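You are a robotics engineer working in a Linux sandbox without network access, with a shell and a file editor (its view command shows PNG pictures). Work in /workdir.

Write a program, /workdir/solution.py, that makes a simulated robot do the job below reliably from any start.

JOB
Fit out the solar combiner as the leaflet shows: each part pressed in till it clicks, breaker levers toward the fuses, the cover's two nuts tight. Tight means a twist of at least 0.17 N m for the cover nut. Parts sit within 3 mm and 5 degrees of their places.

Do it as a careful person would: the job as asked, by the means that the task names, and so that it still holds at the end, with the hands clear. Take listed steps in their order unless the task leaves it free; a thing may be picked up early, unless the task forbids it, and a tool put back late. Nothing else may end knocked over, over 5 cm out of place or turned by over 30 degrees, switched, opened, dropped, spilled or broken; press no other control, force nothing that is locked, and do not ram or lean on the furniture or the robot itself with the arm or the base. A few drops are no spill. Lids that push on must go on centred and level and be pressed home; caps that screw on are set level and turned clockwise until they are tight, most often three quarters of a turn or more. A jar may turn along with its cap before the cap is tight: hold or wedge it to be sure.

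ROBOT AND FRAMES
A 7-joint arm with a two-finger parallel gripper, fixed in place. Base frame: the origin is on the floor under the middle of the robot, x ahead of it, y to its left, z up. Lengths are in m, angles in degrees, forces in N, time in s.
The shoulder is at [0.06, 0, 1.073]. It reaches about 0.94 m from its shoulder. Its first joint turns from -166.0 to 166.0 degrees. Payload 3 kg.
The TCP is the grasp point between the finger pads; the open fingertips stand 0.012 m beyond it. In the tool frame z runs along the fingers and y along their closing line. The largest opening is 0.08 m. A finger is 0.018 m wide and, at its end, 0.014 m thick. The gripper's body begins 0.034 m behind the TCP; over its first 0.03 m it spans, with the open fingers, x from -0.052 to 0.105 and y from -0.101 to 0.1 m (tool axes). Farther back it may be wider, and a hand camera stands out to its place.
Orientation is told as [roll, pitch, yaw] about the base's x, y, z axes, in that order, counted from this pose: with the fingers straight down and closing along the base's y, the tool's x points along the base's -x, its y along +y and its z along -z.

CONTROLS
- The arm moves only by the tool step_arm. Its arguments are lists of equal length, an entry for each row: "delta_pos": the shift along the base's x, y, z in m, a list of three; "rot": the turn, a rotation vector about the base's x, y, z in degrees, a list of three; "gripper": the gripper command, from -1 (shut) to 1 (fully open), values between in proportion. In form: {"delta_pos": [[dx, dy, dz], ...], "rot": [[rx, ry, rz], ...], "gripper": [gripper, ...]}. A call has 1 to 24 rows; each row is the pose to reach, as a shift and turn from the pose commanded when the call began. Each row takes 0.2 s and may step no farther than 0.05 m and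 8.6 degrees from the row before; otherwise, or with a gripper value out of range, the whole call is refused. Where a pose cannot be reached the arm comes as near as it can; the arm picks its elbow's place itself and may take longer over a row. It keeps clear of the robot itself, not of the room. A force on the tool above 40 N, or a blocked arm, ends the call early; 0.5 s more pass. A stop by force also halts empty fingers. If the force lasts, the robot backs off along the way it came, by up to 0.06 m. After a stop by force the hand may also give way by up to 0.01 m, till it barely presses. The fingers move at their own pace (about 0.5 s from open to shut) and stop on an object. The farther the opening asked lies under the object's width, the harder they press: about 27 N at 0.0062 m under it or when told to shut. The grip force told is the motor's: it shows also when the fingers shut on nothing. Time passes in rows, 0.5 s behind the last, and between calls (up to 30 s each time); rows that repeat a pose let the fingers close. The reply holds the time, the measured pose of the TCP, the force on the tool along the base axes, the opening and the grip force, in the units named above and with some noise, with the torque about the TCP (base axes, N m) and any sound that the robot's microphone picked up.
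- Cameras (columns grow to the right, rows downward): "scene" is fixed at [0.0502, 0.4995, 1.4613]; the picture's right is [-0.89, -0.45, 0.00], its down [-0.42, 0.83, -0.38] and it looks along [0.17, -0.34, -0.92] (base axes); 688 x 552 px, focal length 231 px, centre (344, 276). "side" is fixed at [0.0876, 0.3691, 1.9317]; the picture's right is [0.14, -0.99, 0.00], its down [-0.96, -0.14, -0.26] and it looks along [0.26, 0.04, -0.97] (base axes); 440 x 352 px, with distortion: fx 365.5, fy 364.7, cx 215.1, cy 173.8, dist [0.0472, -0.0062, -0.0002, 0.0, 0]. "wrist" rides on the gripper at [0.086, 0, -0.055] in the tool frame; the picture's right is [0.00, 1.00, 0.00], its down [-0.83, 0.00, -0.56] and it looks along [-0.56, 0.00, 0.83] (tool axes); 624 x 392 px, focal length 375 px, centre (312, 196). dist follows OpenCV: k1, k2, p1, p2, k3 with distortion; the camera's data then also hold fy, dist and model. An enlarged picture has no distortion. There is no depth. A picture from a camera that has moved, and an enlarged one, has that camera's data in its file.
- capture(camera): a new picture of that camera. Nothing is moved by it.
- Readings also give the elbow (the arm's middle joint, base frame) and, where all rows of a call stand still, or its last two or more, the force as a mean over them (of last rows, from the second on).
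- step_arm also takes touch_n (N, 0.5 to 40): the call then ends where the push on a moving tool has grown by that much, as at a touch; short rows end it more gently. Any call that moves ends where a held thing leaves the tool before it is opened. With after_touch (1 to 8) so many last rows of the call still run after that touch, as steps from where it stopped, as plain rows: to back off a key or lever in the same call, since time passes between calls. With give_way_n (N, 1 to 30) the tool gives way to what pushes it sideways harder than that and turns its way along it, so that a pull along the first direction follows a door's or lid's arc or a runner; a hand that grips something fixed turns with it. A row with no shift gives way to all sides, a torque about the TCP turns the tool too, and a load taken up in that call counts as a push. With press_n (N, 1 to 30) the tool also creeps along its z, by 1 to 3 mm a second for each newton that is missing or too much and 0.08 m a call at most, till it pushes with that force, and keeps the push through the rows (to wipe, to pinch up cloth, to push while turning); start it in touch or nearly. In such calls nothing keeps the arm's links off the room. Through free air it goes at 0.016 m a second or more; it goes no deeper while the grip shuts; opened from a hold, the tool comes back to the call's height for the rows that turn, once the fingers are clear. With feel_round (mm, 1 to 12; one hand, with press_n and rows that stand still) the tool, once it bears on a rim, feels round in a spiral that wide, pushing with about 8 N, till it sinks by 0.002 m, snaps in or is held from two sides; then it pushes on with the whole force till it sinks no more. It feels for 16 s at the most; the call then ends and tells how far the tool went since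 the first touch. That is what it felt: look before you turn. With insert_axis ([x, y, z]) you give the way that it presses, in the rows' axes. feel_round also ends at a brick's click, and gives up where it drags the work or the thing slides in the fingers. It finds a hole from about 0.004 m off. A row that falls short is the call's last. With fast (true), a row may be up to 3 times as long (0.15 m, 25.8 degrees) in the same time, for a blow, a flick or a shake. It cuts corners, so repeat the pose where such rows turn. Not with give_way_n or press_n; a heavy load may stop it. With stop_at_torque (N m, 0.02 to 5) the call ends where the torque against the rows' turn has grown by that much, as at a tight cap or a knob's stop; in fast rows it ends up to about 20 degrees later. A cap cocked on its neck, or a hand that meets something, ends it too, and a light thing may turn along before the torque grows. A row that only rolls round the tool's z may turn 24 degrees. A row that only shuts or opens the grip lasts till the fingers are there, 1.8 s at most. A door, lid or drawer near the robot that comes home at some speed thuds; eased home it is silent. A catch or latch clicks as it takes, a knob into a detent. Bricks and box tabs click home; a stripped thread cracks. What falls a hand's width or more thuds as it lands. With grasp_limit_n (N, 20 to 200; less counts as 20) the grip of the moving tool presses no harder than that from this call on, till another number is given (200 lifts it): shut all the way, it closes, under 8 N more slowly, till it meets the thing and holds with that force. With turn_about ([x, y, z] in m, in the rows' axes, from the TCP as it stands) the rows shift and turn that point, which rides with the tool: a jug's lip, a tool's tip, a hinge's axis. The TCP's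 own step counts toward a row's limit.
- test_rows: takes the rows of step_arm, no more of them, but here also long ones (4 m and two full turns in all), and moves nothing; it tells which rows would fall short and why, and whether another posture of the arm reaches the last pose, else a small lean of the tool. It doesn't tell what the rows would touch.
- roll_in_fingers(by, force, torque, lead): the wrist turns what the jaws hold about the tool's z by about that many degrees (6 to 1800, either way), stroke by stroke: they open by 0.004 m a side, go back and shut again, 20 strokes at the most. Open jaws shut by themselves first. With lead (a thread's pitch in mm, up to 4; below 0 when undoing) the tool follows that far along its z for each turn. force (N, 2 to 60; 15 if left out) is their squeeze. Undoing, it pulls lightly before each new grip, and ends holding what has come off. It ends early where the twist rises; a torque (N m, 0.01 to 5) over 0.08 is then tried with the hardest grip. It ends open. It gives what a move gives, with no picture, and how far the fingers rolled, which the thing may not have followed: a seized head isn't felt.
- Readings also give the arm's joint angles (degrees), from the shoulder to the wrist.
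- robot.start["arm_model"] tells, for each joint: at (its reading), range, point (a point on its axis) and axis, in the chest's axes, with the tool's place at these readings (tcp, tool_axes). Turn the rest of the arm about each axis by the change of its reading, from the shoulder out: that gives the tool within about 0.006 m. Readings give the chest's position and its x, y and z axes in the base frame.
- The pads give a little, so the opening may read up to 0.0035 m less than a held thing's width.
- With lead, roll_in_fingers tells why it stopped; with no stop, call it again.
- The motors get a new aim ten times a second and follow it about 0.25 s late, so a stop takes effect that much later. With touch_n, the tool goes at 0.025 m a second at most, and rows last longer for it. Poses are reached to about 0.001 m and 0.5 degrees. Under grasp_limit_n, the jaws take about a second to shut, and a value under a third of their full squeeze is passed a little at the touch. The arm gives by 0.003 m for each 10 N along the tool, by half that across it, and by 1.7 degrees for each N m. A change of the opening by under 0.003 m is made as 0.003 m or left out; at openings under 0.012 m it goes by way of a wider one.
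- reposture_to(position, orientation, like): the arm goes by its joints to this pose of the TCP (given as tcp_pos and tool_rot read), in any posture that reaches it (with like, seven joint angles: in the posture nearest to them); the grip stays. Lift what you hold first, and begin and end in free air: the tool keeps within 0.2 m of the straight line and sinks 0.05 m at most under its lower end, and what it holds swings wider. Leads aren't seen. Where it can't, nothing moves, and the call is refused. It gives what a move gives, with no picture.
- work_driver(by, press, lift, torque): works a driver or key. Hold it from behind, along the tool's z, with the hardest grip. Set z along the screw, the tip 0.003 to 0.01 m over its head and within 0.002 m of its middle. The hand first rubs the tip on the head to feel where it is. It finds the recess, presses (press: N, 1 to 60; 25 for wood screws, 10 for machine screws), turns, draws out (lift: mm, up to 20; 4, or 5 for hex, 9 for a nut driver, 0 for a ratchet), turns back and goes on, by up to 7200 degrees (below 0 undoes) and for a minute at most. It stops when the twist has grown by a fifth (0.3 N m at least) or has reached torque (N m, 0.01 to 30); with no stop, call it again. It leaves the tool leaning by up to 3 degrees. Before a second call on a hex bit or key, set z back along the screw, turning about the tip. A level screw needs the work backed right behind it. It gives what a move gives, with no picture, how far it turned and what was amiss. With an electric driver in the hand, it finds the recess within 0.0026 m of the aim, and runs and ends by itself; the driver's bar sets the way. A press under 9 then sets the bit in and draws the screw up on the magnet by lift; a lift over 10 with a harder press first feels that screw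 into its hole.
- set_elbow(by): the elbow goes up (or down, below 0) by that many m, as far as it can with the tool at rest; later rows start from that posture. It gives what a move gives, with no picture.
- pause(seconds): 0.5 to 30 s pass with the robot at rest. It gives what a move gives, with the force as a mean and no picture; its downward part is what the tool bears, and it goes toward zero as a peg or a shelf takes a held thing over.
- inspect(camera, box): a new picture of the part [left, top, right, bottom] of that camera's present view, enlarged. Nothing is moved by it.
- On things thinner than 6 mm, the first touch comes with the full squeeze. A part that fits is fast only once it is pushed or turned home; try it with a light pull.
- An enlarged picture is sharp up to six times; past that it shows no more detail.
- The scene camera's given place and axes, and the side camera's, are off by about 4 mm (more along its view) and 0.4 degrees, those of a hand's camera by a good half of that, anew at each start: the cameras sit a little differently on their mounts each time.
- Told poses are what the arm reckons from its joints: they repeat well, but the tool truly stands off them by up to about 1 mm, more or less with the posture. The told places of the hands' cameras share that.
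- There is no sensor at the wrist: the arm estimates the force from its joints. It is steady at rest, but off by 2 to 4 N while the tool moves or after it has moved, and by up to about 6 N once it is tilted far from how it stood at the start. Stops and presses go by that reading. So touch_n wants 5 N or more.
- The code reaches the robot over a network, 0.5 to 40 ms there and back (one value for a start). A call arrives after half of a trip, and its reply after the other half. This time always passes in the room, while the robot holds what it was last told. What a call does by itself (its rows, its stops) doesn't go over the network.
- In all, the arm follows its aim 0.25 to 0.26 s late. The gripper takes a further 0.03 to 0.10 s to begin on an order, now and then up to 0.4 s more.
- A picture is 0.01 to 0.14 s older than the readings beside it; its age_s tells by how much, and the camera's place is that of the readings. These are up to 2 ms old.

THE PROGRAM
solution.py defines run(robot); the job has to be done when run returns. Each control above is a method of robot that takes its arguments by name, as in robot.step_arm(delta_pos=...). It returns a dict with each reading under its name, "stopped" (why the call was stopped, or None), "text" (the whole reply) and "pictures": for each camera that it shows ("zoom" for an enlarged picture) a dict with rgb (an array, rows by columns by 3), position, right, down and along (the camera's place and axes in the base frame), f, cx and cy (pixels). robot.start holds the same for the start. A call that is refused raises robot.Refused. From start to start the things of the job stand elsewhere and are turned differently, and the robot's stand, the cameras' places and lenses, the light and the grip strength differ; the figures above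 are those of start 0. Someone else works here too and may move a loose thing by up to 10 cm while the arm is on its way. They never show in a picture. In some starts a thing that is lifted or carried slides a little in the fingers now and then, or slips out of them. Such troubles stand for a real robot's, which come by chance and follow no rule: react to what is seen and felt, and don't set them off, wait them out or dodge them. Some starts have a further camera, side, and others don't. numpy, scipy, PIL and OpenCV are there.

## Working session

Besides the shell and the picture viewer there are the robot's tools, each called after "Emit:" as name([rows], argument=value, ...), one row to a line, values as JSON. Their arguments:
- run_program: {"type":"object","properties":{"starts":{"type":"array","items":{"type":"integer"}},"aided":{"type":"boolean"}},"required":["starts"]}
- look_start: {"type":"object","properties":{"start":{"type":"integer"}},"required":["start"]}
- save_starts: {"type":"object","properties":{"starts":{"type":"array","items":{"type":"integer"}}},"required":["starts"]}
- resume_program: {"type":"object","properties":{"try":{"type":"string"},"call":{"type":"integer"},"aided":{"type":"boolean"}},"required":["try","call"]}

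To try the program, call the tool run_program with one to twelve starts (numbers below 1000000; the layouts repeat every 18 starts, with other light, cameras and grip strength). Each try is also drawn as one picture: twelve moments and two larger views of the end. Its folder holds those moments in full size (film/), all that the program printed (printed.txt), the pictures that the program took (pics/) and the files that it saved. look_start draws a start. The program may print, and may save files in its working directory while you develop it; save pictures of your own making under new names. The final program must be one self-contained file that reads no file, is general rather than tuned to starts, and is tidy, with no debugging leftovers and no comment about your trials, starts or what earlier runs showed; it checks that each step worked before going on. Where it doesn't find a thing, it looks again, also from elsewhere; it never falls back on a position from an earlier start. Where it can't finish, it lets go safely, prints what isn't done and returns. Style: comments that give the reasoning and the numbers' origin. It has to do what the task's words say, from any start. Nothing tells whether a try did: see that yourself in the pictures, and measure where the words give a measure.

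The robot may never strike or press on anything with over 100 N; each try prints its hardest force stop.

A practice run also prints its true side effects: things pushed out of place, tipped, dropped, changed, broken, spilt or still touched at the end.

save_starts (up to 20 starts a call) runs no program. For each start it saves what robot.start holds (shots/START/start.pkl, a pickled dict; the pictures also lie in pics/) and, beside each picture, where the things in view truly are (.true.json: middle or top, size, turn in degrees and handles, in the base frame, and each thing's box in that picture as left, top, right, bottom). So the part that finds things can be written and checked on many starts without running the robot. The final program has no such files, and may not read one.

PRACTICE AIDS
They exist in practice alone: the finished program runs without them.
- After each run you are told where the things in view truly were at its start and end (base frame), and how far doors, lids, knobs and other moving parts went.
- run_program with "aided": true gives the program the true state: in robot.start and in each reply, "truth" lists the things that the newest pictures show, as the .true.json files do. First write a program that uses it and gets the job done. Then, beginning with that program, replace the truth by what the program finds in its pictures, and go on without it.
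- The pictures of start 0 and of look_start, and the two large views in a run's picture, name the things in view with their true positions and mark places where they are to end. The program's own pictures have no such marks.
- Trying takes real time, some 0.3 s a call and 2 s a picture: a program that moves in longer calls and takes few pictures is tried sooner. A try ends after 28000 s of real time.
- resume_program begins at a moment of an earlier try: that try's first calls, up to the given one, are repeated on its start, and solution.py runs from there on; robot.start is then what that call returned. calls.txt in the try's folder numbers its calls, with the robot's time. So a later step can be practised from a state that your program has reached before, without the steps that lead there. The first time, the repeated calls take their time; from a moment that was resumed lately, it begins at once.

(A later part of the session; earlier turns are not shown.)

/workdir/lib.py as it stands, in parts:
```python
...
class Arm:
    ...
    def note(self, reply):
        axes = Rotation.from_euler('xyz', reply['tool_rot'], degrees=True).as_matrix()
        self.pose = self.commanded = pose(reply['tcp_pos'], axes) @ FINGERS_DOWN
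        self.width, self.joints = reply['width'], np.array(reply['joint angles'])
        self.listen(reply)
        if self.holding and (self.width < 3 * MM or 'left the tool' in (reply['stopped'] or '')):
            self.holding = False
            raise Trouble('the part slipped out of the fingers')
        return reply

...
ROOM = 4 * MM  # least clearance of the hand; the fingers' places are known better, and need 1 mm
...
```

Emit:
run_program(starts=[60,61,62,63,64,65,66,67,68,69,70,71], aided=true)

```text
start 60: the program ran to its end; ended at 2069 s after 1012 calls; force stops 0; side effects: none; picture: runs/028_start60/film.png
truly, at the start (base frame, m): clear cover middle [0.626, -0.377, 0.787], turned -101.0 degrees; blue string fuse middle [0.447, 0.314, 0.755], turned -89.0 degrees; yellow string fuse middle [0.448, 0.274, 0.755], turned -89.0 degrees; yellow string fuse middle [0.45, 0.194, 0.755], turned -89.0 degrees; blue string fuse middle [0.449, 0.234, 0.755], turned -89.0 degrees; fuse guard middle [0.578, 0.235, 0.766], turned 161.0 degrees; red surge plug middle [0.609, 0.485, 0.749], turned -163.0 degrees; circuit breaker middle [0.432, -0.258, 0.777], turned -54.0 degrees; green surge plug middle [0.625, 0.395, 0.749], turned 97.0 degrees; circuit breaker middle [0.436, -0.32, 0.777], turned -101.0 degrees; red surge plug middle [0.718, 0.043, 0.749], turned 168.0 degrees; circuit breaker middle [0.421, -0.406, 0.777], turned -67.0 degrees; comb bar middle [0.526, 0.119, 0.748], turned -56.0 degrees; cover nut middle [0.391, -0.008, 0.752], turned -142.0 degrees; cover nut middle [0.474, 0.389, 0.752], turned -19.0 degrees
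truly, at the end (base frame, m): clear cover middle [0.56, -0.045, 0.814], turned 90.0 degrees; blue string fuse middle [0.507, -0.093, 0.768], turned 90.0 degrees; yellow string fuse middle [0.508, -0.029, 0.767], turned -90.0 degrees; yellow string fuse middle [0.508, -0.061, 0.767], turned -90.0 degrees; blue string fuse middle [0.508, 0.003, 0.767], turned -90.0 degrees; fuse guard middle [0.508, -0.045, 0.772], turned 90.0 degrees; red surge plug middle [0.602, 0.477, 0.767], turned -175.0 degrees; circuit breaker middle [0.6, -0.069, 0.793], turned -90.0 degrees; green surge plug middle [0.6, 0.0, 0.783], turned -90.0 degrees; circuit breaker middle [0.6, -0.091, 0.793], turned -90.0 degrees; red surge plug middle [0.6, 0.021, 0.783], turned -90.0 degrees; circuit breaker middle [0.6, -0.112, 0.793], turned -90.0 degrees; comb bar middle [0.631, -0.09, 0.813], turned -89.0 degrees; cover nut middle [0.56, -0.148, 0.852], turned -106.0 degrees; cover nut middle [0.56, 0.058, 0.852], turned 11.0 degrees; leaflet middle [0.907, -0.072, 0.873], turned -94.0 degrees
done [2] 1927

start 61: the program ran to its end; ended at 4320 s after 1625 calls; force stops 2, the hardest at 40 N; side effects: comb nut0 is still touched; picture: runs/028_start61/film.png
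truly, at the start (base frame, m): clear cover middle [0.63, 0.235, 0.787], turned -39.0 degrees; blue string fuse middle [0.015, 0.556, 0.755], turned -35.0 degrees; yellow string fuse middle [0.048, 0.533, 0.755], turned -35.0 degrees; yellow string fuse middle [0.114, 0.488, 0.755], turned -35.0 degrees; blue string fuse middle [0.081, 0.51, 0.755], turned -35.0 degrees; fuse guard middle [0.244, 0.718, 0.766], turned -45.0 degrees; red surge plug middle [0.399, 0.775, 0.749], turned 11.0 degrees; circuit breaker middle [0.401, 0.221, 0.777], turned -69.0 degrees; green surge plug middle [0.038, 0.702, 0.749], turned -102.0 degrees; circuit breaker middle [0.483, 0.117, 0.777], turned -44.0 degrees; red surge plug middle [0.436, 0.592, 0.749], turned 72.0 degrees; circuit breaker middle [0.515, 0.061, 0.777], turned -22.0 degrees; comb bar middle [0.138, 0.597, 0.746], turned -148.0 degrees; cover nut middle [0.252, 0.315, 0.752], turned -30.0 degrees; cover nut middle [0.079, 0.638, 0.752], turned -176.0 degrees; fuse board middle [0.086, 0.507, 0.749], turned -35.0 degrees
truly, at the end (base frame, m): clear cover middle [0.357, 0.435, 0.815], turned 135.0 degrees; blue string fuse middle [0.286, 0.432, 0.767], turned -45.0 degrees; yellow string fuse middle [0.309, 0.409, 0.767], turned -45.0 degrees; yellow string fuse middle [0.332, 0.387, 0.767], turned -45.0 degrees; blue string fuse middle [0.354, 0.364, 0.767], turned 135.0 degrees; fuse guard middle [0.291, 0.43, 0.807], turned -11.0 degrees; red surge plug middle [0.338, 0.51, 0.783], turned -45.0 degrees; circuit breaker middle [0.418, 0.431, 0.793], turned -45.0 degrees; green surge plug middle [0.354, 0.495, 0.783], turned 135.0 degrees; circuit breaker middle [0.402, 0.446, 0.793], turned -45.0 degrees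; red surge plug middle [0.368, 0.48, 0.783], turned 135.0 degrees; circuit breaker middle [0.433, 0.416, 0.793], turned -45.0 degrees; comb bar middle [0.348, 0.549, 0.769], turned -50.0 degrees; cover nut middle [0.316, 0.377, 1.116], turned -19.0 degrees; cover nut middle [0.079, 0.638, 0.752], turned -176.0 degrees
done [6, 11, 13] 4543

start 62: the program ran to its end; ended at 1448 s after 678 calls; force stops 0; side effects: none; picture: runs/028_start62/film.png
truly, at the start (base frame, m): clear cover middle [0.644, 0.235, 0.787], turned -31.0 degrees; blue string fuse middle [0.008, 0.592, 0.755], turned -44.0 degrees; yellow string fuse middle [0.037, 0.564, 0.755], turned -44.0 degrees; yellow string fuse middle [0.094, 0.508, 0.755], turned -44.0 degrees; blue string fuse middle [0.065, 0.536, 0.755], turned -44.0 degrees; fuse guard middle [0.092, 0.821, 0.766], turned 111.0 degrees; red surge plug middle [0.245, 0.759, 0.749], turned 71.0 degrees; circuit breaker middle [0.402, 0.173, 0.777], turned -57.0 degrees; green surge plug middle [-0.069, 0.709, 0.749], turned -5.0 degrees; circuit breaker middle [0.485, 0.122, 0.777], turned -41.0 degrees; red surge plug middle [0.406, 0.595, 0.749], turned -64.0 degrees; circuit breaker middle [0.524, 0.059, 0.777], turned -49.0 degrees; comb bar middle [0.192, 0.665, 0.746], turned -106.0 degrees; cover nut middle [0.285, 0.639, 0.752], turned -5.0 degrees; cover nut middle [0.076, 0.707, 0.752], turned -36.0 degrees
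truly, at the end (base frame, m): clear cover middle [0.357, 0.435, 0.814], turned 135.0 degrees; blue string fuse middle [0.355, 0.365, 0.767], turned 135.0 degrees; yellow string fuse middle [0.309, 0.41, 0.767], turned 135.0 degrees; yellow string fuse middle [0.332, 0.387, 0.767], turned 135.0 degrees; blue string fuse middle [0.287, 0.433, 0.767], turned -45.0 degrees; fuse guard middle [0.32, 0.398, 0.772], turned 135.0 degrees; red surge plug middle [0.338, 0.51, 0.783], turned 135.0 degrees; circuit breaker middle [0.433, 0.416, 0.793], turned -45.0 degrees; green surge plug middle [0.354, 0.495, 0.783], turned 135.0 degrees; circuit breaker middle [0.418, 0.431, 0.793], turned -45.0 degrees; red surge plug middle [0.368, 0.48, 0.783], turned -45.0 degrees; circuit breaker middle [0.402, 0.446, 0.793], turned -45.0 degrees; comb bar middle [0.439, 0.453, 0.813], turned -45.0 degrees; cover nut middle [0.43, 0.362, 0.852], turned 137.0 degrees; cover nut middle [0.284, 0.508, 0.852], turned -116.0 degrees; leaflet middle [0.528, 0.686, 0.873], turned -46.0 degrees
done [] 1819

start 63: the program ran to its end; ended at 1557 s after 748 calls; force stops 0; side effects: none; picture: runs/028_start63/film.png
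truly, at the start (base frame, m): clear cover middle [0.672, -0.192, 0.787], turned -96.0 degrees; blue string fuse middle [0.532, 0.51, 0.755], turned -93.0 degrees; yellow string fuse middle [0.53, 0.47, 0.755], turned -93.0 degrees; yellow string fuse middle [0.526, 0.39, 0.755], turned -93.0 degrees; blue string fuse middle [0.528, 0.43, 0.755], turned -93.0 degrees; fuse guard middle [0.767, 0.315, 0.766], turned 93.0 degrees; red surge plug middle [0.44, 0.515, 0.749], turned 177.0 degrees; circuit breaker middle [0.454, -0.054, 0.777], turned -121.0 degrees; green surge plug middle [0.62, 0.485, 0.749], turned -108.0 degrees; circuit breaker middle [0.458, -0.119, 0.777], turned -98.0 degrees; red surge plug middle [0.618, 0.298, 0.749], turned -8.0 degrees; circuit breaker middle [0.479, -0.166, 0.777], turned -83.0 degrees; comb bar middle [0.468, 0.104, 0.746], turned 60.0 degrees; cover nut middle [0.449, 0.205, 0.752], turned 40.0 degrees; cover nut middle [0.754, 0.46, 0.752], turned 137.0 degrees
truly, at the end (base frame, m): clear cover middle [0.61, 0.105, 0.814], turned 90.0 degrees; blue string fuse middle [0.559, 0.057, 0.767], turned 89.0 degrees; yellow string fuse middle [0.559, 0.121, 0.767], turned 90.0 degrees; yellow string fuse middle [0.559, 0.089, 0.767], turned -90.0 degrees; blue string fuse middle [0.559, 0.153, 0.767], turned -90.0 degrees; fuse guard middle [0.558, 0.105, 0.772], turned 90.0 degrees; red surge plug middle [0.65, 0.129, 0.783], turned -90.0 degrees; circuit breaker middle [0.65, 0.038, 0.793], turned -90.0 degrees; green surge plug middle [0.65, 0.15, 0.783], turned -91.0 degrees; circuit breaker middle [0.65, 0.06, 0.793], turned -90.0 degrees; red surge plug middle [0.65, 0.172, 0.783], turned 90.0 degrees; circuit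 breaker middle [0.65, 0.081, 0.793], turned -90.0 degrees; comb bar middle [0.681, 0.06, 0.813], turned -90.0 degrees; cover nut middle [0.61, 0.002, 0.852], turned 128.0 degrees; cover nut middle [0.61, 0.208, 0.852], turned 164.0 degrees; leaflet middle [0.932, 0.05, 0.873], turned -91.0 degrees
done [] 1464

start 64: the program ran to its end; ended at 1274 s after 628 calls; force stops 0; side effects: none; picture: runs/028_start64/film.png
truly, at the start (base frame, m): clear cover middle [0.799, 0.334, 0.787], turned 46.0 degrees; blue string fuse middle [0.157, 0.66, 0.755], turned -58.0 degrees; yellow string fuse middle [0.178, 0.626, 0.755], turned -58.0 degrees; yellow string fuse middle [0.22, 0.558, 0.755], turned -58.0 degrees; blue string fuse middle [0.199, 0.592, 0.755], turned -58.0 degrees; fuse guard middle [0.361, 0.764, 0.766], turned 148.0 degrees; red surge plug middle [0.339, 0.645, 0.749], turned -91.0 degrees; circuit breaker middle [0.479, 0.243, 0.777], turned -83.0 degrees; green surge plug middle [0.023, 0.716, 0.749], turned -82.0 degrees; circuit breaker middle [0.561, 0.214, 0.777], turned -67.0 degrees; red surge plug middle [0.093, 0.831, 0.749], turned 110.0 degrees; circuit breaker middle [0.647, 0.169, 0.777], turned -57.0 degrees; comb bar middle [0.565, 0.571, 0.746], turned 128.0 degrees; cover nut middle [0.664, 0.496, 0.752], turned -105.0 degrees; cover nut middle [0.307, 0.389, 0.752], turned 119.0 degrees
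truly, at the end (base frame, m): clear cover middle [0.464, 0.471, 0.814], turned 135.0 degrees; blue string fuse middle [0.46, 0.4, 0.767], turned -45.0 degrees; yellow string fuse middle [0.438, 0.422, 0.767], turned 135.0 degrees; yellow string fuse middle [0.416, 0.445, 0.767], turned -45.0 degrees; blue string fuse middle [0.393, 0.468, 0.767], turned -45.0 degrees; fuse guard middle [0.426, 0.433, 0.772], turned 135.0 degrees; red surge plug middle [0.475, 0.515, 0.783], turned -45.0 degrees; circuit breaker middle [0.539, 0.451, 0.793], turned -45.0 degrees; green surge plug middle [0.459, 0.531, 0.783], turned 135.0 degrees; circuit breaker middle [0.524, 0.466, 0.793], turned -45.0 degrees; red surge plug middle [0.444, 0.546, 0.783], turned -45.0 degrees; circuit breaker middle [0.508, 0.482, 0.793], turned -45.0 degrees; comb bar middle [0.546, 0.488, 0.813], turned 132.0 degrees; cover nut middle [0.536, 0.397, 0.852], turned -155.0 degrees; cover nut middle [0.39, 0.543, 0.852], turned -139.0 degrees; leaflet middle [0.65, 0.746, 0.873], turned -45.0 degrees
done [] 944

start 65: the program ran to its end; ended at 2496 s after 1239 calls; force stops 1, the hardest at 41 N; side effects: comb nut0 is still touched; picture: runs/028_start65/film.png
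truly, at the start (base frame, m): clear cover middle [0.676, -0.212, 0.787], turned 77.0 degrees; blue string fuse middle [0.549, 0.483, 0.755], turned -87.0 degrees; yellow string fuse middle [0.551, 0.443, 0.755], turned -87.0 degrees; yellow string fuse middle [0.556, 0.363, 0.755], turned -87.0 degrees; blue string fuse middle [0.553, 0.403, 0.755], turned -87.0 degrees; fuse guard middle [0.799, 0.414, 0.766], turned -133.0 degrees; red surge plug middle [0.458, 0.531, 0.749], turned 139.0 degrees; circuit breaker middle [0.451, -0.072, 0.777], turned -90.0 degrees; green surge plug middle [0.644, 0.584, 0.749], turned -102.0 degrees; circuit breaker middle [0.472, -0.189, 0.777], turned -89.0 degrees; red surge plug middle [0.665, 0.329, 0.749], turned -179.0 degrees; circuit breaker middle [0.479, -0.234, 0.777], turned -83.0 degrees; comb bar middle [0.749, 0.278, 0.746], turned 11.0 degrees; cover nut middle [0.451, 0.459, 0.752], turned 170.0 degrees; cover nut middle [0.481, 0.402, 0.752], turned -77.0 degrees; fuse board middle [0.554, 0.397, 0.749], turned -87.0 degrees
truly, at the end (base frame, m): clear cover middle [0.688, -0.007, 0.821], turned 114.0 degrees; blue string fuse middle [0.559, 0.153, 0.767], turned -90.0 degrees; yellow string fuse middle [0.559, 0.121, 0.767], turned 90.0 degrees; yellow string fuse middle [0.558, 0.089, 0.767], turned -90.0 degrees; blue string fuse middle [0.558, 0.057, 0.767], turned -90.0 degrees; fuse guard middle [0.558, 0.105, 0.772], turned 90.0 degrees; red surge plug middle [0.65, 0.175, 0.784], turned -90.0 degrees; circuit breaker middle [0.65, 0.059, 0.793], turned -90.0 degrees; green surge plug middle [0.65, 0.15, 0.783], turned -90.0 degrees; circuit breaker middle [0.65, 0.081, 0.793], turned -90.0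 degrees; red surge plug middle [0.651, 0.13, 0.784], turned 91.0 degrees; circuit breaker middle [0.65, 0.038, 0.793], turned -90.0 degrees; comb bar middle [0.681, 0.06, 0.813], turned -90.0 degrees; cover nut middle [0.6, 0.147, 0.966], turned 133.0 degrees; cover nut middle [0.61, 0.208, 0.852], turned -46.0 degrees; fuse board middle [0.554, 0.397, 0.749], turned -87.0 degrees
END 14 Trouble('the hand stopped 13 mm and 0 degrees short')

start 66: the program ran to its end; ended at 3957 s after 1498 calls; force stops 1, the hardest at 40 N; side effects: comb fuse2 on the floor; picture: runs/028_start66/film.png
truly, at the start (base frame, m): clear cover middle [0.593, 0.437, 0.787], turned 49.0 degrees; blue string fuse middle [0.02, 0.772, 0.755], turned -45.0 degrees; yellow string fuse middle [0.049, 0.743, 0.755], turned -45.0 degrees; yellow string fuse middle [0.105, 0.687, 0.755], turned -45.0 degrees; blue string fuse middle [0.077, 0.715, 0.755], turned -45.0 degrees; fuse guard middle [0.198, 0.852, 0.766], turned 141.0 degrees; red surge plug middle [0.259, 0.752, 0.749], turned -136.0 degrees; circuit breaker middle [0.355, 0.371, 0.777], turned -57.0 degrees; green surge plug middle [-0.007, 0.681, 0.749], turned -135.0 degrees; circuit breaker middle [0.398, 0.338, 0.777], turned -27.0 degrees; red surge plug middle [-0.081, 0.731, 0.749], turned -135.0 degrees; circuit breaker middle [0.519, 0.249, 0.777], turned -46.0 degrees; comb bar middle [0.193, 0.448, 0.746], turned -87.0 degrees; cover nut middle [0.098, 0.806, 0.752], turned 141.0 degrees; cover nut middle [0.405, 0.749, 0.752], turned 131.0 degrees
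truly, at the end (base frame, m): clear cover middle [0.358, 0.577, 0.814], turned 135.0 degrees; blue string fuse middle [0.355, 0.506, 0.767], turned -45.0 degrees; yellow string fuse middle [0.31, 0.551, 0.767], turned -45.0 degrees; yellow string fuse middle [0.084, 0.426, 0.007], turned 71.0 degrees; blue string fuse middle [0.287, 0.574, 0.767], turned -45.0 degrees; fuse guard middle [0.32, 0.54, 0.772], turned 135.0 degrees; red surge plug middle [0.338, 0.652, 0.783], turned -45.0 degrees; circuit breaker middle [0.433, 0.557, 0.793], turned -45.0 degrees; green surge plug middle [0.254, 0.605, 0.755], turned 46.0 degrees; circuit breaker middle [0.418, 0.572, 0.793], turned -45.0 degrees; red surge plug middle [0.369, 0.621, 0.783], turned -45.0 degrees; circuit breaker middle [0.402, 0.588, 0.793], turned -45.0 degrees; comb bar middle [0.439, 0.594, 0.813], turned 135.0 degrees; cover nut middle [0.284, 0.649, 0.852], turned -151.0 degrees; cover nut middle [0.513, 0.391, 0.751], turned -41.0 degrees; leaflet middle [0.622, 0.8, 0.873], turned -45.0 degrees
done [1, 9, 14] 4434

start 67: the program ran to its end; ended at 1982 s after 922 calls; force stops 0; side effects: none; picture: runs/028_start67/film.png
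truly, at the start (base frame, m): clear cover middle [0.739, 0.308, 0.787], turned -138.0 degrees; blue string fuse middle [0.141, 0.649, 0.755], turned -33.0 degrees; yellow string fuse middle [0.175, 0.627, 0.755], turned -33.0 degrees; yellow string fuse middle [0.242, 0.584, 0.755], turned -33.0 degrees; blue string fuse middle [0.208, 0.606, 0.755], turned -33.0 degrees; fuse guard middle [0.469, 0.674, 0.766], turned -136.0 degrees; red surge plug middle [0.374, 0.707, 0.749], turned 117.0 degrees; circuit breaker middle [0.526, 0.22, 0.777], turned -26.0 degrees; green surge plug middle [0.296, 0.664, 0.749], turned 131.0 degrees; circuit breaker middle [0.571, 0.193, 0.777], turned -41.0 degrees; red surge plug middle [0.293, 0.443, 0.749], turned 143.0 degrees; circuit breaker middle [0.759, 0.112, 0.777], turned -40.0 degrees; comb bar middle [0.216, 0.76, 0.746], turned 87.0 degrees; cover nut middle [0.582, 0.622, 0.752], turned -173.0 degrees; cover nut middle [0.432, 0.292, 0.752], turned 82.0 degrees; fuse board middle [0.213, 0.602, 0.749], turned -33.0 degrees
truly, at the end (base frame, m): clear cover middle [0.499, 0.434, 0.814], turned -45.0 degrees; blue string fuse middle [0.496, 0.365, 0.767], turned 135.0 degrees; yellow string fuse middle [0.474, 0.387, 0.767], turned -45.0 degrees; yellow string fuse middle [0.451, 0.41, 0.767], turned -45.0 degrees; blue string fuse middle [0.428, 0.432, 0.767], turned -45.0 degrees; fuse guard middle [0.462, 0.398, 0.772], turned 135.0 degrees; red surge plug middle [0.479, 0.511, 0.783], turned 135.0 degrees; circuit breaker middle [0.574, 0.416, 0.793], turned -45.0 degrees; green surge plug middle [0.495, 0.495, 0.783], turned -45.0 degrees; circuit breaker middle [0.544, 0.446, 0.793], turned -45.0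 degrees; red surge plug middle [0.51, 0.48, 0.783], turned 135.0 degrees; circuit breaker middle [0.559, 0.431, 0.793], turned -45.0 degrees; comb bar middle [0.581, 0.453, 0.813], turned 135.0 degrees; cover nut middle [0.426, 0.508, 0.852], turned 36.0 degrees; cover nut middle [0.571, 0.362, 0.852], turned 122.0 degrees; leaflet middle [0.819, 0.608, 0.873], turned -50.0 degrees
done [] 2227

start 68: the program ran to its end; ended at 1853 s after 919 calls; force stops 0; side effects: none; picture: runs/028_start68/film.png
truly, at the start (base frame, m): clear cover middle [0.758, 0.295, 0.787], turned -113.0 degrees; blue string fuse middle [0.013, 0.624, 0.755], turned -43.0 degrees; yellow string fuse middle [0.042, 0.597, 0.755], turned -43.0 degrees; yellow string fuse middle [0.101, 0.542, 0.755], turned -43.0 degrees; blue string fuse middle [0.071, 0.569, 0.755], turned -43.0 degrees; fuse guard middle [0.194, 0.646, 0.766], turned -66.0 degrees; red surge plug middle [0.372, 0.633, 0.749], turned 29.0 degrees; circuit breaker middle [0.439, 0.212, 0.777], turned -63.0 degrees; green surge plug middle [0.224, 0.825, 0.749], turned 80.0 degrees; circuit breaker middle [0.523, 0.184, 0.777], turned -19.0 degrees; red surge plug middle [0.025, 0.528, 0.749], turned 83.0 degrees; circuit breaker middle [0.527, 0.093, 0.777], turned -36.0 degrees; comb bar middle [0.056, 0.724, 0.746], turned 148.0 degrees; cover nut middle [0.533, 0.319, 0.752], turned -80.0 degrees; cover nut middle [-0.05, 0.78, 0.752], turned -131.0 degrees; fuse board middle [0.076, 0.565, 0.749], turned -43.0 degrees
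truly, at the end (base frame, m): clear cover middle [0.358, 0.435, 0.814], turned -45.0 degrees; blue string fuse middle [0.355, 0.365, 0.767], turned -45.0 degrees; yellow string fuse middle [0.332, 0.387, 0.767], turned -45.0 degrees; yellow string fuse middle [0.309, 0.409, 0.767], turned -44.0 degrees; blue string fuse middle [0.287, 0.432, 0.767], turned 135.0 degrees; fuse guard middle [0.32, 0.398, 0.772], turned -45.0 degrees; red surge plug middle [0.369, 0.48, 0.783], turned -45.0 degrees; circuit breaker middle [0.418, 0.431, 0.793], turned -45.0 degrees; green surge plug middle [0.354, 0.495, 0.783], turned 135.0 degrees; circuit breaker middle [0.433, 0.416, 0.793], turned -44.0 degrees; red surge plug middle [0.338, 0.51, 0.783], turned -45.0 degrees; circuit breaker middle [0.402, 0.446, 0.793], turned -45.0 degrees; comb bar middle [0.439, 0.453, 0.813], turned -44.0 degrees; cover nut middle [0.381, 0.459, 0.852], turned -30.0 degrees; cover nut middle [0.284, 0.508, 0.852], turned -179.0 degrees; leaflet middle [0.564, 0.671, 0.873], turned -44.0 degrees
done [14] 2341

start 69: the program ran to its end; ended at 2597 s after 1177 calls; force stops 1, the hardest at 40 N; side effects: none; picture: runs/028_start69/film.png
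truly, at the start (base frame, m): clear cover middle [0.696, 0.301, 0.787], turned 145.0 degrees; blue string fuse middle [0.033, 0.782, 0.755], turned -59.0 degrees; yellow string fuse middle [0.054, 0.748, 0.755], turned -59.0 degrees; yellow string fuse middle [0.096, 0.68, 0.755], turned -59.0 degrees; blue string fuse middle [0.075, 0.714, 0.755], turned -59.0 degrees; fuse guard middle [0.265, 0.85, 0.766], turned -151.0 degrees; red surge plug middle [0.105, 0.511, 0.749], turned 108.0 degrees; circuit breaker middle [0.373, 0.287, 0.777], turned -44.0 degrees; green surge plug middle [0.293, 0.701, 0.749], turned -117.0 degrees; circuit breaker middle [0.415, 0.243, 0.777], turned -11.0 degrees; red surge plug middle [0.206, 0.735, 0.749], turned -143.0 degrees; circuit breaker middle [0.491, 0.157, 0.777], turned -75.0 degrees; comb bar middle [0.271, 0.363, 0.746], turned 153.0 degrees; cover nut middle [0.446, 0.625, 0.752], turned -46.0 degrees; cover nut middle [0.225, 0.425, 0.752], turned -139.0 degrees
truly, at the end (base frame, m): clear cover middle [0.357, 0.505, 0.814], turned 135.0 degrees; blue string fuse middle [0.287, 0.503, 0.767], turned -45.0 degrees; yellow string fuse middle [0.332, 0.458, 0.767], turned 134.0 degrees; yellow string fuse middle [0.309, 0.48, 0.767], turned 135.0 degrees; blue string fuse middle [0.354, 0.435, 0.767], turned 135.0 degrees; fuse guard middle [0.595, 0.448, 0.765], turned -64.0 degrees; red surge plug middle [0.369, 0.551, 0.783], turned 135.0 degrees; circuit breaker middle [0.418, 0.502, 0.793], turned -45.0 degrees; green surge plug middle [0.353, 0.566, 0.783], turned 135.0 degrees; circuit breaker middle [0.402, 0.517, 0.793], turned -45.0 degrees; red surge plug middle [0.338, 0.581, 0.783], turned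 -45.0 degrees; circuit breaker middle [0.433, 0.486, 0.793], turned -45.0 degrees; comb bar middle [0.385, 0.286, 0.746], turned 78.0 degrees; cover nut middle [0.43, 0.433, 0.852], turned -131.0 degrees; cover nut middle [0.284, 0.578, 0.852], turned -119.0 degrees; leaflet middle [0.573, 0.745, 0.873], turned -40.0 degrees
done [6, 11] 3136

start 70: the program ran to its end; ended at 2498 s after 1107 calls; force stops 1, the hardest at 40 N; side effects: none; picture: runs/028_start70/film.png
truly, at the start (base frame, m): clear cover middle [0.244, -0.649, 0.787], turned -127.0 degrees; blue string fuse middle [0.655, -0.011, 0.755], turned -137.0 degrees; yellow string fuse middle [0.626, -0.038, 0.755], turned -137.0 degrees; yellow string fuse middle [0.567, -0.092, 0.755], turned -137.0 degrees; blue string fuse middle [0.596, -0.065, 0.755], turned -137.0 degrees; fuse guard middle [0.741, -0.281, 0.766], turned 148.0 degrees; red surge plug middle [0.371, -0.2, 0.749], turned 160.0 degrees; circuit breaker middle [0.193, -0.409, 0.777], turned -153.0 degrees; green surge plug middle [0.804, -0.163, 0.749], turned -113.0 degrees; circuit breaker middle [0.157, -0.466, 0.777], turned -117.0 degrees; red surge plug middle [0.536, -0.009, 0.749], turned -52.0 degrees; circuit breaker middle [0.094, -0.534, 0.777], turned -143.0 degrees; comb bar middle [0.47, -0.082, 0.746], turned 153.0 degrees; cover nut middle [0.457, -0.161, 0.752], turned 116.0 degrees; cover nut middle [0.666, -0.399, 0.752], turned -177.0 degrees; fuse board middle [0.592, -0.069, 0.749], turned -137.0 degrees
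truly, at the end (base frame, m): clear cover middle [0.435, -0.358, 0.814], turned 45.0 degrees; blue string fuse middle [0.365, -0.355, 0.767], turned -136.0 degrees; yellow string fuse middle [0.41, -0.31, 0.767], turned -135.0 degrees; yellow string fuse middle [0.387, -0.332, 0.767], turned 45.0 degrees; blue string fuse middle [0.432, -0.287, 0.767], turned -135.0 degrees; fuse guard middle [0.398, -0.32, 0.772], turned -135.0 degrees; red surge plug middle [0.48, -0.369, 0.783], turned -135.0 degrees; circuit breaker middle [0.416, -0.433, 0.793], turned -135.0 degrees; green surge plug middle [0.578, -0.14, 0.761], turned 140.0 degrees; circuit breaker middle [0.431, -0.418, 0.793], turned -135.0 degrees; red surge plug middle [0.51, -0.338, 0.783], turned -136.0 degrees; circuit breaker middle [0.446, -0.402, 0.793], turned -135.0 degrees; comb bar middle [0.453, -0.44, 0.813], turned -134.0 degrees; cover nut middle [0.508, -0.284, 0.852], turned -30.0 degrees; cover nut middle [0.362, -0.43, 0.852], turned -157.0 degrees; leaflet middle [0.61, -0.674, 0.873], turned -134.0 degrees
done [1] 3068

start 71: the program ran to its end; ended at 1991 s after 777 calls; force stops 1, the hardest at 40 N; side effects: none; picture: runs/028_start71/film.png
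truly, at the start (base frame, m): clear cover middle [0.73, 0.143, 0.787], turned 133.0 degrees; blue string fuse middle [0.189, 0.642, 0.755], turned -73.0 degrees; yellow string fuse middle [0.201, 0.604, 0.755], turned -73.0 degrees; yellow string fuse middle [0.224, 0.527, 0.755], turned -73.0 degrees; blue string fuse middle [0.212, 0.566, 0.755], turned -73.0 degrees; fuse guard middle [0.353, 0.7, 0.766], turned 156.0 degrees; red surge plug middle [0.094, 0.765, 0.749], turned 58.0 degrees; circuit breaker middle [0.495, 0.103, 0.777], turned -42.0 degrees; green surge plug middle [0.068, 0.719, 0.749], turned 139.0 degrees; circuit breaker middle [0.499, 0.193, 0.777], turned -51.0 degrees; red surge plug middle [0.103, 0.463, 0.749], turned 63.0 degrees; circuit breaker middle [0.59, 0.03, 0.777], turned -79.0 degrees; comb bar middle [0.423, 0.556, 0.746], turned -72.0 degrees; cover nut middle [0.263, 0.291, 0.752], turned -84.0 degrees; cover nut middle [0.278, 0.405, 0.752], turned 124.0 degrees; fuse board middle [0.214, 0.56, 0.749], turned -73.0 degrees
truly, at the end (base frame, m): clear cover middle [0.429, 0.365, 0.814], turned -45.0 degrees; blue string fuse middle [0.425, 0.294, 0.767], turned -45.0 degrees; yellow string fuse middle [0.333, 0.412, 0.753], turned -64.0 degrees; yellow string fuse middle [0.38, 0.339, 0.767], turned 135.0 degrees; blue string fuse middle [0.358, 0.362, 0.767], turned -45.0 degrees; fuse guard middle [0.391, 0.327, 0.772], turned -45.0 degrees; red surge plug middle [0.44, 0.409, 0.783], turned 135.0 degrees; circuit breaker middle [0.503, 0.345, 0.793], turned -45.0 degrees; green surge plug middle [0.425, 0.424, 0.783], turned 135.0 degrees; circuit breaker middle [0.488, 0.36, 0.793], turned -45.0 degrees;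 red surge plug middle [0.409, 0.44, 0.783], turned 135.0 degrees; circuit breaker middle [0.473, 0.375, 0.793], turned -45.0 degrees; comb bar middle [0.51, 0.382, 0.813], turned -47.0 degrees; cover nut middle [0.355, 0.437, 0.852], turned 29.0 degrees; cover nut middle [0.501, 0.291, 0.852], turned -28.0 degrees; leaflet middle [0.673, 0.57, 0.873], turned -57.0 degrees
done [9] 2785
```

```bash
cd /workdir; for s in 60 61 62 63 64 65 66 67 68 69 70 71; do echo -n "$s: $(grep -c '## DROP' runs/028_start$s/trace.txt)+$(grep -c 'left the tool' runs/028_start$s/trace.txt)  "; done; echo; cat > tf.sh <<'E'
#!/bin/sh
# tf.sh RUN STEP : the notable lines of one step
awk -v k="$2" '/^## =====/{f=($3==k)} f' runs/$1/trace.txt | awk '/pic [0-9]+$/{p=$NF} /^## (DROP|FAILED|HUNT|TROUBLE|NOPLAN|NUDGE|ROOM|move|examined|UNWIND|LAYDOWN|FELT|PUSHED|=====|END|left)/{print "p" p, substr($0,4)}' | sed 's/np.float64//; s/true-est/te/g; s/\.0\b//g; s/, /,/g' | grep -v "slipped out" | cut -c1-${W:-140} | head -${N:-40}
E
sh tf.sh 028_start60 2; echo; sh tf.sh 028_start70 1; echo; sh tf.sh 028_start66 1
```

```text
60: 12+2  61: 8+0  62: 5+2  63: 7+1  64: 6+0  65: 13+0  66: 8+0  67: 13+3  68: 9+0  69: 15+4  70: 10+1  71: 4+1  
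p ===== 2 red plug 610
p74 examined red plug [(0.7,'te [1,-2.6,0.6] z 0.749 tilt 90')]
p75 move red plug 1 0 45 False from [-531,52,8]
p78 DROP red plug [-437,24,28] pic 78
p81 examined red plug [(0.65,'te [0.8,-1.3,0.8] z 0.749 tilt 90')]
p82 move red plug -19 70 45 False from [-450,45,8]
p85 move red plug 0 0 45 True from [-445,50,27]
p88 DROP red plug [-370,71,34] pic 88
p91 examined red plug [(0.69,'te [-0.2,-0.3,5.1] z 0.767 tilt 0')]
p93 examined red plug [(0.71,'te [0.2,-1.6,0.3] z 0.767 tilt 0')]
p94 move red plug 0 0 45 True from [-395,65,26]
p97 TROUBLE the red plug has slid too far in the fingers
p97 LAYDOWN -9 [609.7,384.9,740.2][-0.8,-0.3,-179.8]
p101 examined red plug [(0.72,'te [-0.8,-0.2,0.2] z 0.767 tilt 0')]
p102 move red plug 0 0 45 True from [-429,48,27]
p106 TROUBLE the red plug has slid too far in the fingers
p106 LAYDOWN -15 [610.1,400,740.1][0.6,-0.2,-179.4]
p110 examined red plug [(0.76,'te [-0.9,-2,0.3] z 0.767 tilt 0')]
p111 move red plug 1 0 45 True from [-445,50,27]
p115 TROUBLE the red plug has slid too far in the fingers
p115 LAYDOWN 12 [609.5,400,740.2][-1.6,-0.1,-179.6]
p119 examined red plug [(0.69,'te [-1,-1,0.3] z 0.767 tilt 0')]
p120 move red plug 0 0 45 True from [-445,49,27]
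p123 TROUBLE the red plug has slid too far in the fingers
p123 LAYDOWN -12 [610.7,399.9,740.3][2.3,-0.3,-179.7]
p127 examined red plug [(0.76,'te [-0.8,0.9,0.4] z 0.767 tilt 0')]
p128 move red plug 0 0 45 True from [-444,48,27]
p131 TROUBLE the red plug has slid too far in the fingers
p131 LAYDOWN -9 [609.5,399.9,740.2][-1.5,-0.2,-179.8]
p135 examined red plug [(0.74,'te [0.7,1.7,0.1] z 0.767 tilt 0')]
p136 move red plug 0 0 45 True from [-446,48,27]
p140 TROUBLE the red plug has slid too far in the fingers
p140 FAILED 2 the red plug has slid too far in the fingers
p140 LAYDOWN 9 [609.6,399.9,740.2][-1.3,-0.4,-179.3]

p ===== 1 green plug 441
p52 examined green plug [(0.75,'te [2.2,-1,0.3] z 0.749 tilt 90')]
p53 move green plug 0 0 45 False from [-400,124,9]
p56 move green plug -20 70 45 False from [-220,20,9]
p59 move green plug 0 0 45 True from [-220,20,27]
p62 DROP green plug [-45,41,53] pic 62
p64 HUNT green plug ((0.33),'[124.9,142.2,142][0.7,-135.4,73.6]','te [9.5,85.3,-120.4] z 0.749 tilt 90')
p68 examined green plug [(0.76,'te [0.2,-1.8,-0.1] z 0.749 tilt 90')]
p69 move green plug 0 0 54 False from [124,208,9]
p72 move green plug -20 70 45 False from [-220,20,9]
p75 move green plug 0 0 45 True from [-220,20,27]
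p78 DROP green plug [-70,40,118] pic 78
p80 HUNT green plug ((0.4),'[-164,-107.9,185.6][-89.6,89.4,-20.3]','te [-104.3,46.3,-149] z 0.761 tilt 119')
p83 HUNT green plug None
p96 examined green plug [(0.37,'te [-2.1,-2.9,11.4] z 0.761 tilt 119')]
p97 examined green plug []
p100 HUNT green plug ((0.38),'[-165.5,-105.6,181.9][-86.5,87.3,-28.4]','te [-104.9,45.7,-147.1] z 0.761 tilt 119')
p103 HUNT green plug None
p103 TROUBLE no green plug is to be seen
p105 examined green plug [(0.36,'te [4.9,-1.6,11.8] z 0.761 tilt 119')]
p106 examined green plug []
p119 examined green plug [(0.42,'te [-2.5,-3.1,11.5] z 0.761 tilt 119')]
p120 examined green plug []
p123 HUNT green plug ((0.39),'[-163.7,-108.3,186.5][-91.4,89.6,-18.4]','te [-103.9,46.3,-149.3] z 0.761 tilt 119')
p126 HUNT green plug None
p126 TROUBLE no green plug is to be seen
p128 examined green plug []
p141 examined green plug [(0.36,'te [4.8,-3.7,12.1] z 0.761 tilt 119')]
p142 examined green plug [(0.37,'te [4.8,-3.7,12.1] z 0.761 tilt 119')]
p143 examined green plug []
p146 HUNT green plug ((0.32),'[-126.7,-99.7,182.3][-90.1,-112.7,1.3]','te [-109.4,38.6,-139.3] z 0.761 tilt 119')
p149 HUNT green plug None
p149 TROUBLE no green plug is to be seen
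p151 examined green plug []
p164 examined green plug [(0.41,'te [0.5,10.5,-5.8] z 0.761 tilt 119')]
p165 examined green plug [(0.53,'te [1.8,-1.1,12] z 0.761 tilt 119')]
p167 examined green plug []
p170 HUNT green plug ((0.29),'[-169.4,-102.4,176.7][-78.7,82,-47.8]','te [-104.7,47.2,-147.1] z 0.761 tilt 119')
p173 HUNT green plug None
p173 TROUBLE no green plug is to be seen

p ===== 1 green plug 423
p36 examined green plug [(0.69,'te [0.6,-1.1,0.2] z 0.749 tilt 90')]
p37 move green plug -19 70 45 False from [-331,-183,9]
p38 TROUBLE the fingers met something on the way to the green plug
p40 examined green plug [(0.69,'te [-0.1,-0.7,0.3] z 0.749 tilt 90')]
p41 move green plug -19 70 45 False from [-302,-172,9]
p44 move green plug 0 0 45 True from [-115,-175,27]
p47 DROP green plug [-46,40,94] pic 47
p49 HUNT green plug (0.59,'[-91.4,-85.9,21][-73.2,-69.2,-87]','te [0.1,0.3,-1] z 0.761 tilt 93')
p50 examined green plug [(0.59,'te [0.1,0.3,-1] z 0.761 tilt 93')]
p51 NOPLAN green plug
p51 NUDGE green plug [[-86,-59,22],[-96,-76,22]] True 0 0
p54 HUNT green plug ((0.65),'[-79.9,-33.6,23][56.2,-84.6,65.9]','te [0.6,0.5,-0.3] z 0.761 tilt 93')
p55 examined green plug [(0.76,'te [1.2,-0.7,-1.2] z 0.761 tilt 93')]
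p56 NOPLAN green plug
p56 NUDGE green plug [[-86,-59,22],[-86,-39,22]] True 0 0
p59 HUNT green plug (0.66,'[-81.3,-31.2,23.5][57.1,-84.8,65.8]','te [-0.5,0.3,-0.5] z 0.761 tilt 93')
p60 examined green plug [(0.73,'te [-0.5,-0.6,-1.3] z 0.761 tilt 93')]
p61 NOPLAN green plug
p61 NUDGE green plug [[-87,-57,22],[-97,-40,22]] True 20 0
p64 HUNT green plug (0.66,'[-82.2,-30.4,22.8][58.2,-83.5,67.1]','te [0.5,0.4,-1.1] z 0.76 tilt 92')
p65 examined green plug [(0.67,'te [0.5,0,-1.2] z 0.76 tilt 92')]
p66 NOPLAN green plug
p66 NUDGE green plug [[-87,-56,21],[-97,-39,21]] True 20 0
p69 HUNT green plug (0.66,'[-83.6,-29.7,22.6][58.5,-82.5,68.5]','te [0.6,0.5,-1.3] z 0.76 tilt 92')
p70 examined green plug [(0.66,'te [0.6,0.5,-1.3] z 0.76 tilt 92')]
p71 NOPLAN green plug
p71 NUDGE green plug [[-88,-55,21],[-98,-38,21]] True -35 0
p74 HUNT green plug (0.63,'[-83.3,-29.4,23.1][58.9,-83.7,67.8]','te [0.5,0.2,-1.3] z 0.76 tilt 92')
p74 TROUBLE the green plug does not come to lie as needed
p76 examined green plug [(0.73,'te [-0.1,-1.3,-2.3] z 0.76 tilt 92')]
p77 NOPLAN green plug
p77 NUDGE green plug [[-87,-55,22],[-77,-38,22]] True -20 0
p80 HUNT green plug (0.63,'[-85.1,-18.3,20.8][57.1,-80.7,73.1]','te [0.4,-0.1,-0.9] z 0.76 tilt 90')
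p81 examined green plug [(0.63,'te [0.4,-0.1,-0.9] z 0.76 tilt 90')]
p82 NOPLAN green plug
p82 NUDGE green plug [[-88,-45,21],[-75,-54,21]] True -20 50
p85 HUNT green plug (0.63,'[-83.4,-26,21][62.6,-78.4,77.1]','te [0.1,0.7,-1] z 0.76 tilt 90')
p86 examined green plug [(0.63,'te [0.1,0.7,-1] z 0.76 tilt 90')]
p88 examined green plug [(0.63,'te [0.1,0.7,-1] z 0.76 tilt 90')]
```

```bash
cd /workdir && N=16 sh tf.sh 028_start61 6; echo; N=14 sh tf.sh 028_start61 11; echo; N=22 sh tf.sh 028_start69 6; echo; N=16 sh tf.sh 028_start69 11; echo;  N=14 sh tf.sh 028_start71 9; echo; N=10 sh tf.sh 028_start66 9
```

```text
p ===== 6 comb bar 575
p90 examined comb bar [(0.75,'te [-0.4,0.8,-0.2] z 0.746 tilt 90')]
p90 move comb bar 0 0 20 False from [-269,-40,6]
p93 DROP comb bar [-240,-34,36] pic 93
p96 examined comb bar [(0.74,'te [-0.8,1,-0.1] z 0.746 tilt 90')]
p96 move comb bar 0 0 20 False from [-268,-39,6]
p99 move comb bar 50 -40 20 True from [-295,20,6]
p102 DROP comb bar [-43,88,99] pic 102
p104 HUNT comb bar (0.61,'[-82.1,93.4,31.9][-2.1,-130.6,102.7]','te [0.6,0.6,0.4] z 0.768 tilt 100')
p105 examined comb bar [(0.69,'te [0.7,0.7,0.1] z 0.768 tilt 100')]
p105 NOPLAN comb bar
p105 NUDGE comb bar [[-87,73,28],[-87,163,28]] True 0 0
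p108 HUNT comb bar (0.61,'[-82.3,93.4,32.5][-1.7,-129.8,103.2]','te [0.8,0.6,-0.4] z 0.768 tilt 100')
p109 examined comb bar [(0.7,'te [0.8,0.7,-0.5] z 0.768 tilt 100')]
p109 NOPLAN comb bar
p109 NUDGE comb bar [[-87,73,28],[-177,73,28]] True 0 0

p ===== 11 fuse guard 3898
p338 examined fuse guard [(0.78,'te [0.1,0.8,0.5] z 0.766 tilt 0')]
p338 move fuse guard 0 0 49 True from [-281,122,25]
p341 DROP fuse guard [-1,-52,127] pic 341
p343 HUNT fuse guard (0.33,'[-48.5,-43.5,56.7][25.9,7.8,34.3]','te [-1.1,2.6,-13.2] z 0.807 tilt 90')
p346 HUNT fuse guard (0.3,'[-38.3,-56.3,46.8][16.7,-55.6,-135]','te [5.6,-9.2,1.4] z 0.807 tilt 90')
p361 HUNT fuse guard (0.31,'[-48.8,-44.2,57][-9,33,-142.4]','te [-0.3,3.2,-13.7] z 0.807 tilt 90')
p364 HUNT fuse guard (0.3,'[-35,-61.5,52.1][19.6,-63.6,-132.5]','te [3.5,-5.7,-1.7] z 0.807 tilt 90')
p364 TROUBLE no fuse guard is to be seen
p380 HUNT fuse guard (0.29,'[-44.7,-40.2,55.5][26.6,5.6,33.8]','te [-3.9,-0.1,-11.9] z 0.807 tilt 90')
p383 HUNT fuse guard (0.31,'[-32.2,-59.6,52.9][20.2,-63.6,-132.8]','te [0.8,-7.5,-2.4] z 0.807 tilt 90')
p383 TROUBLE no fuse guard is to be seen
p399 HUNT fuse guard (0.34,'[-55.8,-37.9,53.6][34.2,10.2,33.7]','te [4.5,-0.3,-8.1] z 0.807 tilt 90')
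p402 HUNT fuse guard (0.27,'[-32.4,-45.3,50][29.3,12.9,-147.7]','te [-2.5,1.2,-7] z 0.807 tilt 90')

p ===== 6 comb bar 1526
p121 examined comb bar [(0.59,'te [0.1,0.4,-0.2] z 0.746 tilt 90')]
p121 move comb bar 0 0 20 False from [40,-162,6]
p127 examined comb bar [(0.64,'te [0.5,0.8,-0.1] z 0.746 tilt 90')]
p127 move comb bar 0 0 20 False from [161,-134,6]
p128 TROUBLE the comb bar is not where it was
p130 examined comb bar [(0.71,'te [-0.1,0.3,0.2] z 0.746 tilt 90')]
p130 move comb bar 0 0 20 False from [162,-134,6]
p131 TROUBLE the comb bar is not where it was
p133 examined comb bar [(0.61,'te [0.6,0.6,0.3] z 0.746 tilt 90')]
p133 move comb bar 0 0 20 False from [161,-134,6]
p134 TROUBLE the comb bar is not where it was
p136 examined comb bar []
p143 examined comb bar [(0.6,'te [-0,0.4,0.1] z 0.746 tilt 90')]
p143 move comb bar 0 0 20 False from [162,-134,6]
p144 TROUBLE the comb bar is not where it was
p146 examined comb bar [(0.68,'te [0.7,1.3,0.3] z 0.746 tilt 90')]
p146 move comb bar 0 0 20 False from [161,-135,6]
p147 TROUBLE the comb bar is not where it was
p149 examined comb bar [(0.69,'te [2.5,0.5,0.7] z 0.746 tilt 90')]
p149 NOPLAN comb bar
p149 NUDGE comb bar [[159,-134,5],[179,-134,5]] False 0 0

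p ===== 11 fuse guard 2255
p225 examined fuse guard [(0.72,'te [0.4,-0.1,0.2] z 0.766 tilt 0')]
p225 move fuse guard -40 -40 66 False from [-308,179,26]
p228 DROP fuse guard [225,24,96] pic 228
p231 examined fuse guard [(0.8,'te [0.7,0.4,-0.3] z 0.766 tilt 0')]
p231 move fuse guard -1 0 49 True from [195,54,26]
p234 DROP fuse guard [123,27,131] pic 234
p236 HUNT fuse guard (0.33,'[195.7,84.7,23.3][-52.2,41,-68.2]','te [-5.5,-7.8,-9.7] z 0.766 tilt 180')
p239 HUNT fuse guard (0.47,'[214.7,82.7,22.4][22.6,-15.7,-74.4]','te [8.3,2.9,-19.9] z 0.766 tilt 180')
p240 examined fuse guard [(0.53,'te [-0.9,-9,-1.1] z 0.766 tilt 180')]
p240 move fuse guard -1 0 49 True from [213,91,27]
p241 TROUBLE the fingers missed the fuse guard
p243 examined fuse guard [(0.39,'te [-1.3,-22.7,-0.2] z 0.766 tilt 180')]
p244 examined fuse guard [(0.42,'te [-7.7,-3.6,-1.2] z 0.766 tilt 180')]
p245 examined fuse guard [(0.39,'te [18.5,-9.9,-0.6] z 0.766 tilt 180')]
p258 examined fuse guard [(0.46,'te [-18.3,-11,-0.6] z 0.766 tilt 180')]

p ===== 9 yellow fuse 2073
p154 examined yellow fuse [(0.75,'te [0.4,-0.1,0.3] z 0.753 tilt 153')]
p154 NOPLAN yellow fuse
p155 examined cover nut [(0.67,'te [0.4,-1.2,0.1] z 0.752 tilt 0')]
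p155 move cover nut 5 5 22 False from [-135,-77,12]
p159 examined yellow fuse [(0.75,'te [0.7,-0.1,0.3] z 0.753 tilt 153')]
p159 NOPLAN yellow fuse
p160 examined cover nut [(0.65,'te [-0.2,-0.4,0.2] z 0.752 tilt 0')]
p160 move cover nut 10 10 22 False from [-65,-169,12]
p161 TROUBLE the cover nut is not where it was
p163 examined yellow fuse [(0.69,'te [0.2,-1.3,-0.1] z 0.753 tilt 153')]
p163 NOPLAN yellow fuse
p163 TROUBLE the yellow fuse cannot be reached
p165 examined yellow fuse [(0.7,'te [0.6,-0.9,0.2] z 0.753 tilt 153')]

p ===== 9 yellow fuse 3943
p326 HUNT yellow fuse ((0.37),'[-24.7,-58.1,46.8][42.1,58.6,43.8]','te [9.5,6.5,-19.9] z 0.767 tilt 11')
p326 TROUBLE no yellow fuse is to be seen
p341 HUNT yellow fuse ((0.38),'[-23.9,-57.4,44.6][43.3,55.9,43.3]','te [8.8,5.9,-17.6] z 0.767 tilt 11')
p341 TROUBLE no yellow fuse is to be seen
p356 HUNT yellow fuse ((0.54),'[-19.3,-55.4,36.5][-9,-35.4,0.8]','te [4.1,3.9,-9.6] z 0.767 tilt 11')
p357 examined yellow fuse [((0.54),'te [4.1,3.9,-9.6] z 0.767 tilt 11')]
p357 move yellow fuse 2 -9 14 True from [-19,-55,37]
p358 TROUBLE the fingers missed the yellow fuse
p360 examined yellow fuse [(0.56,'te [-1.2,6.8,-9.8] z 0.767 tilt 11')]
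```

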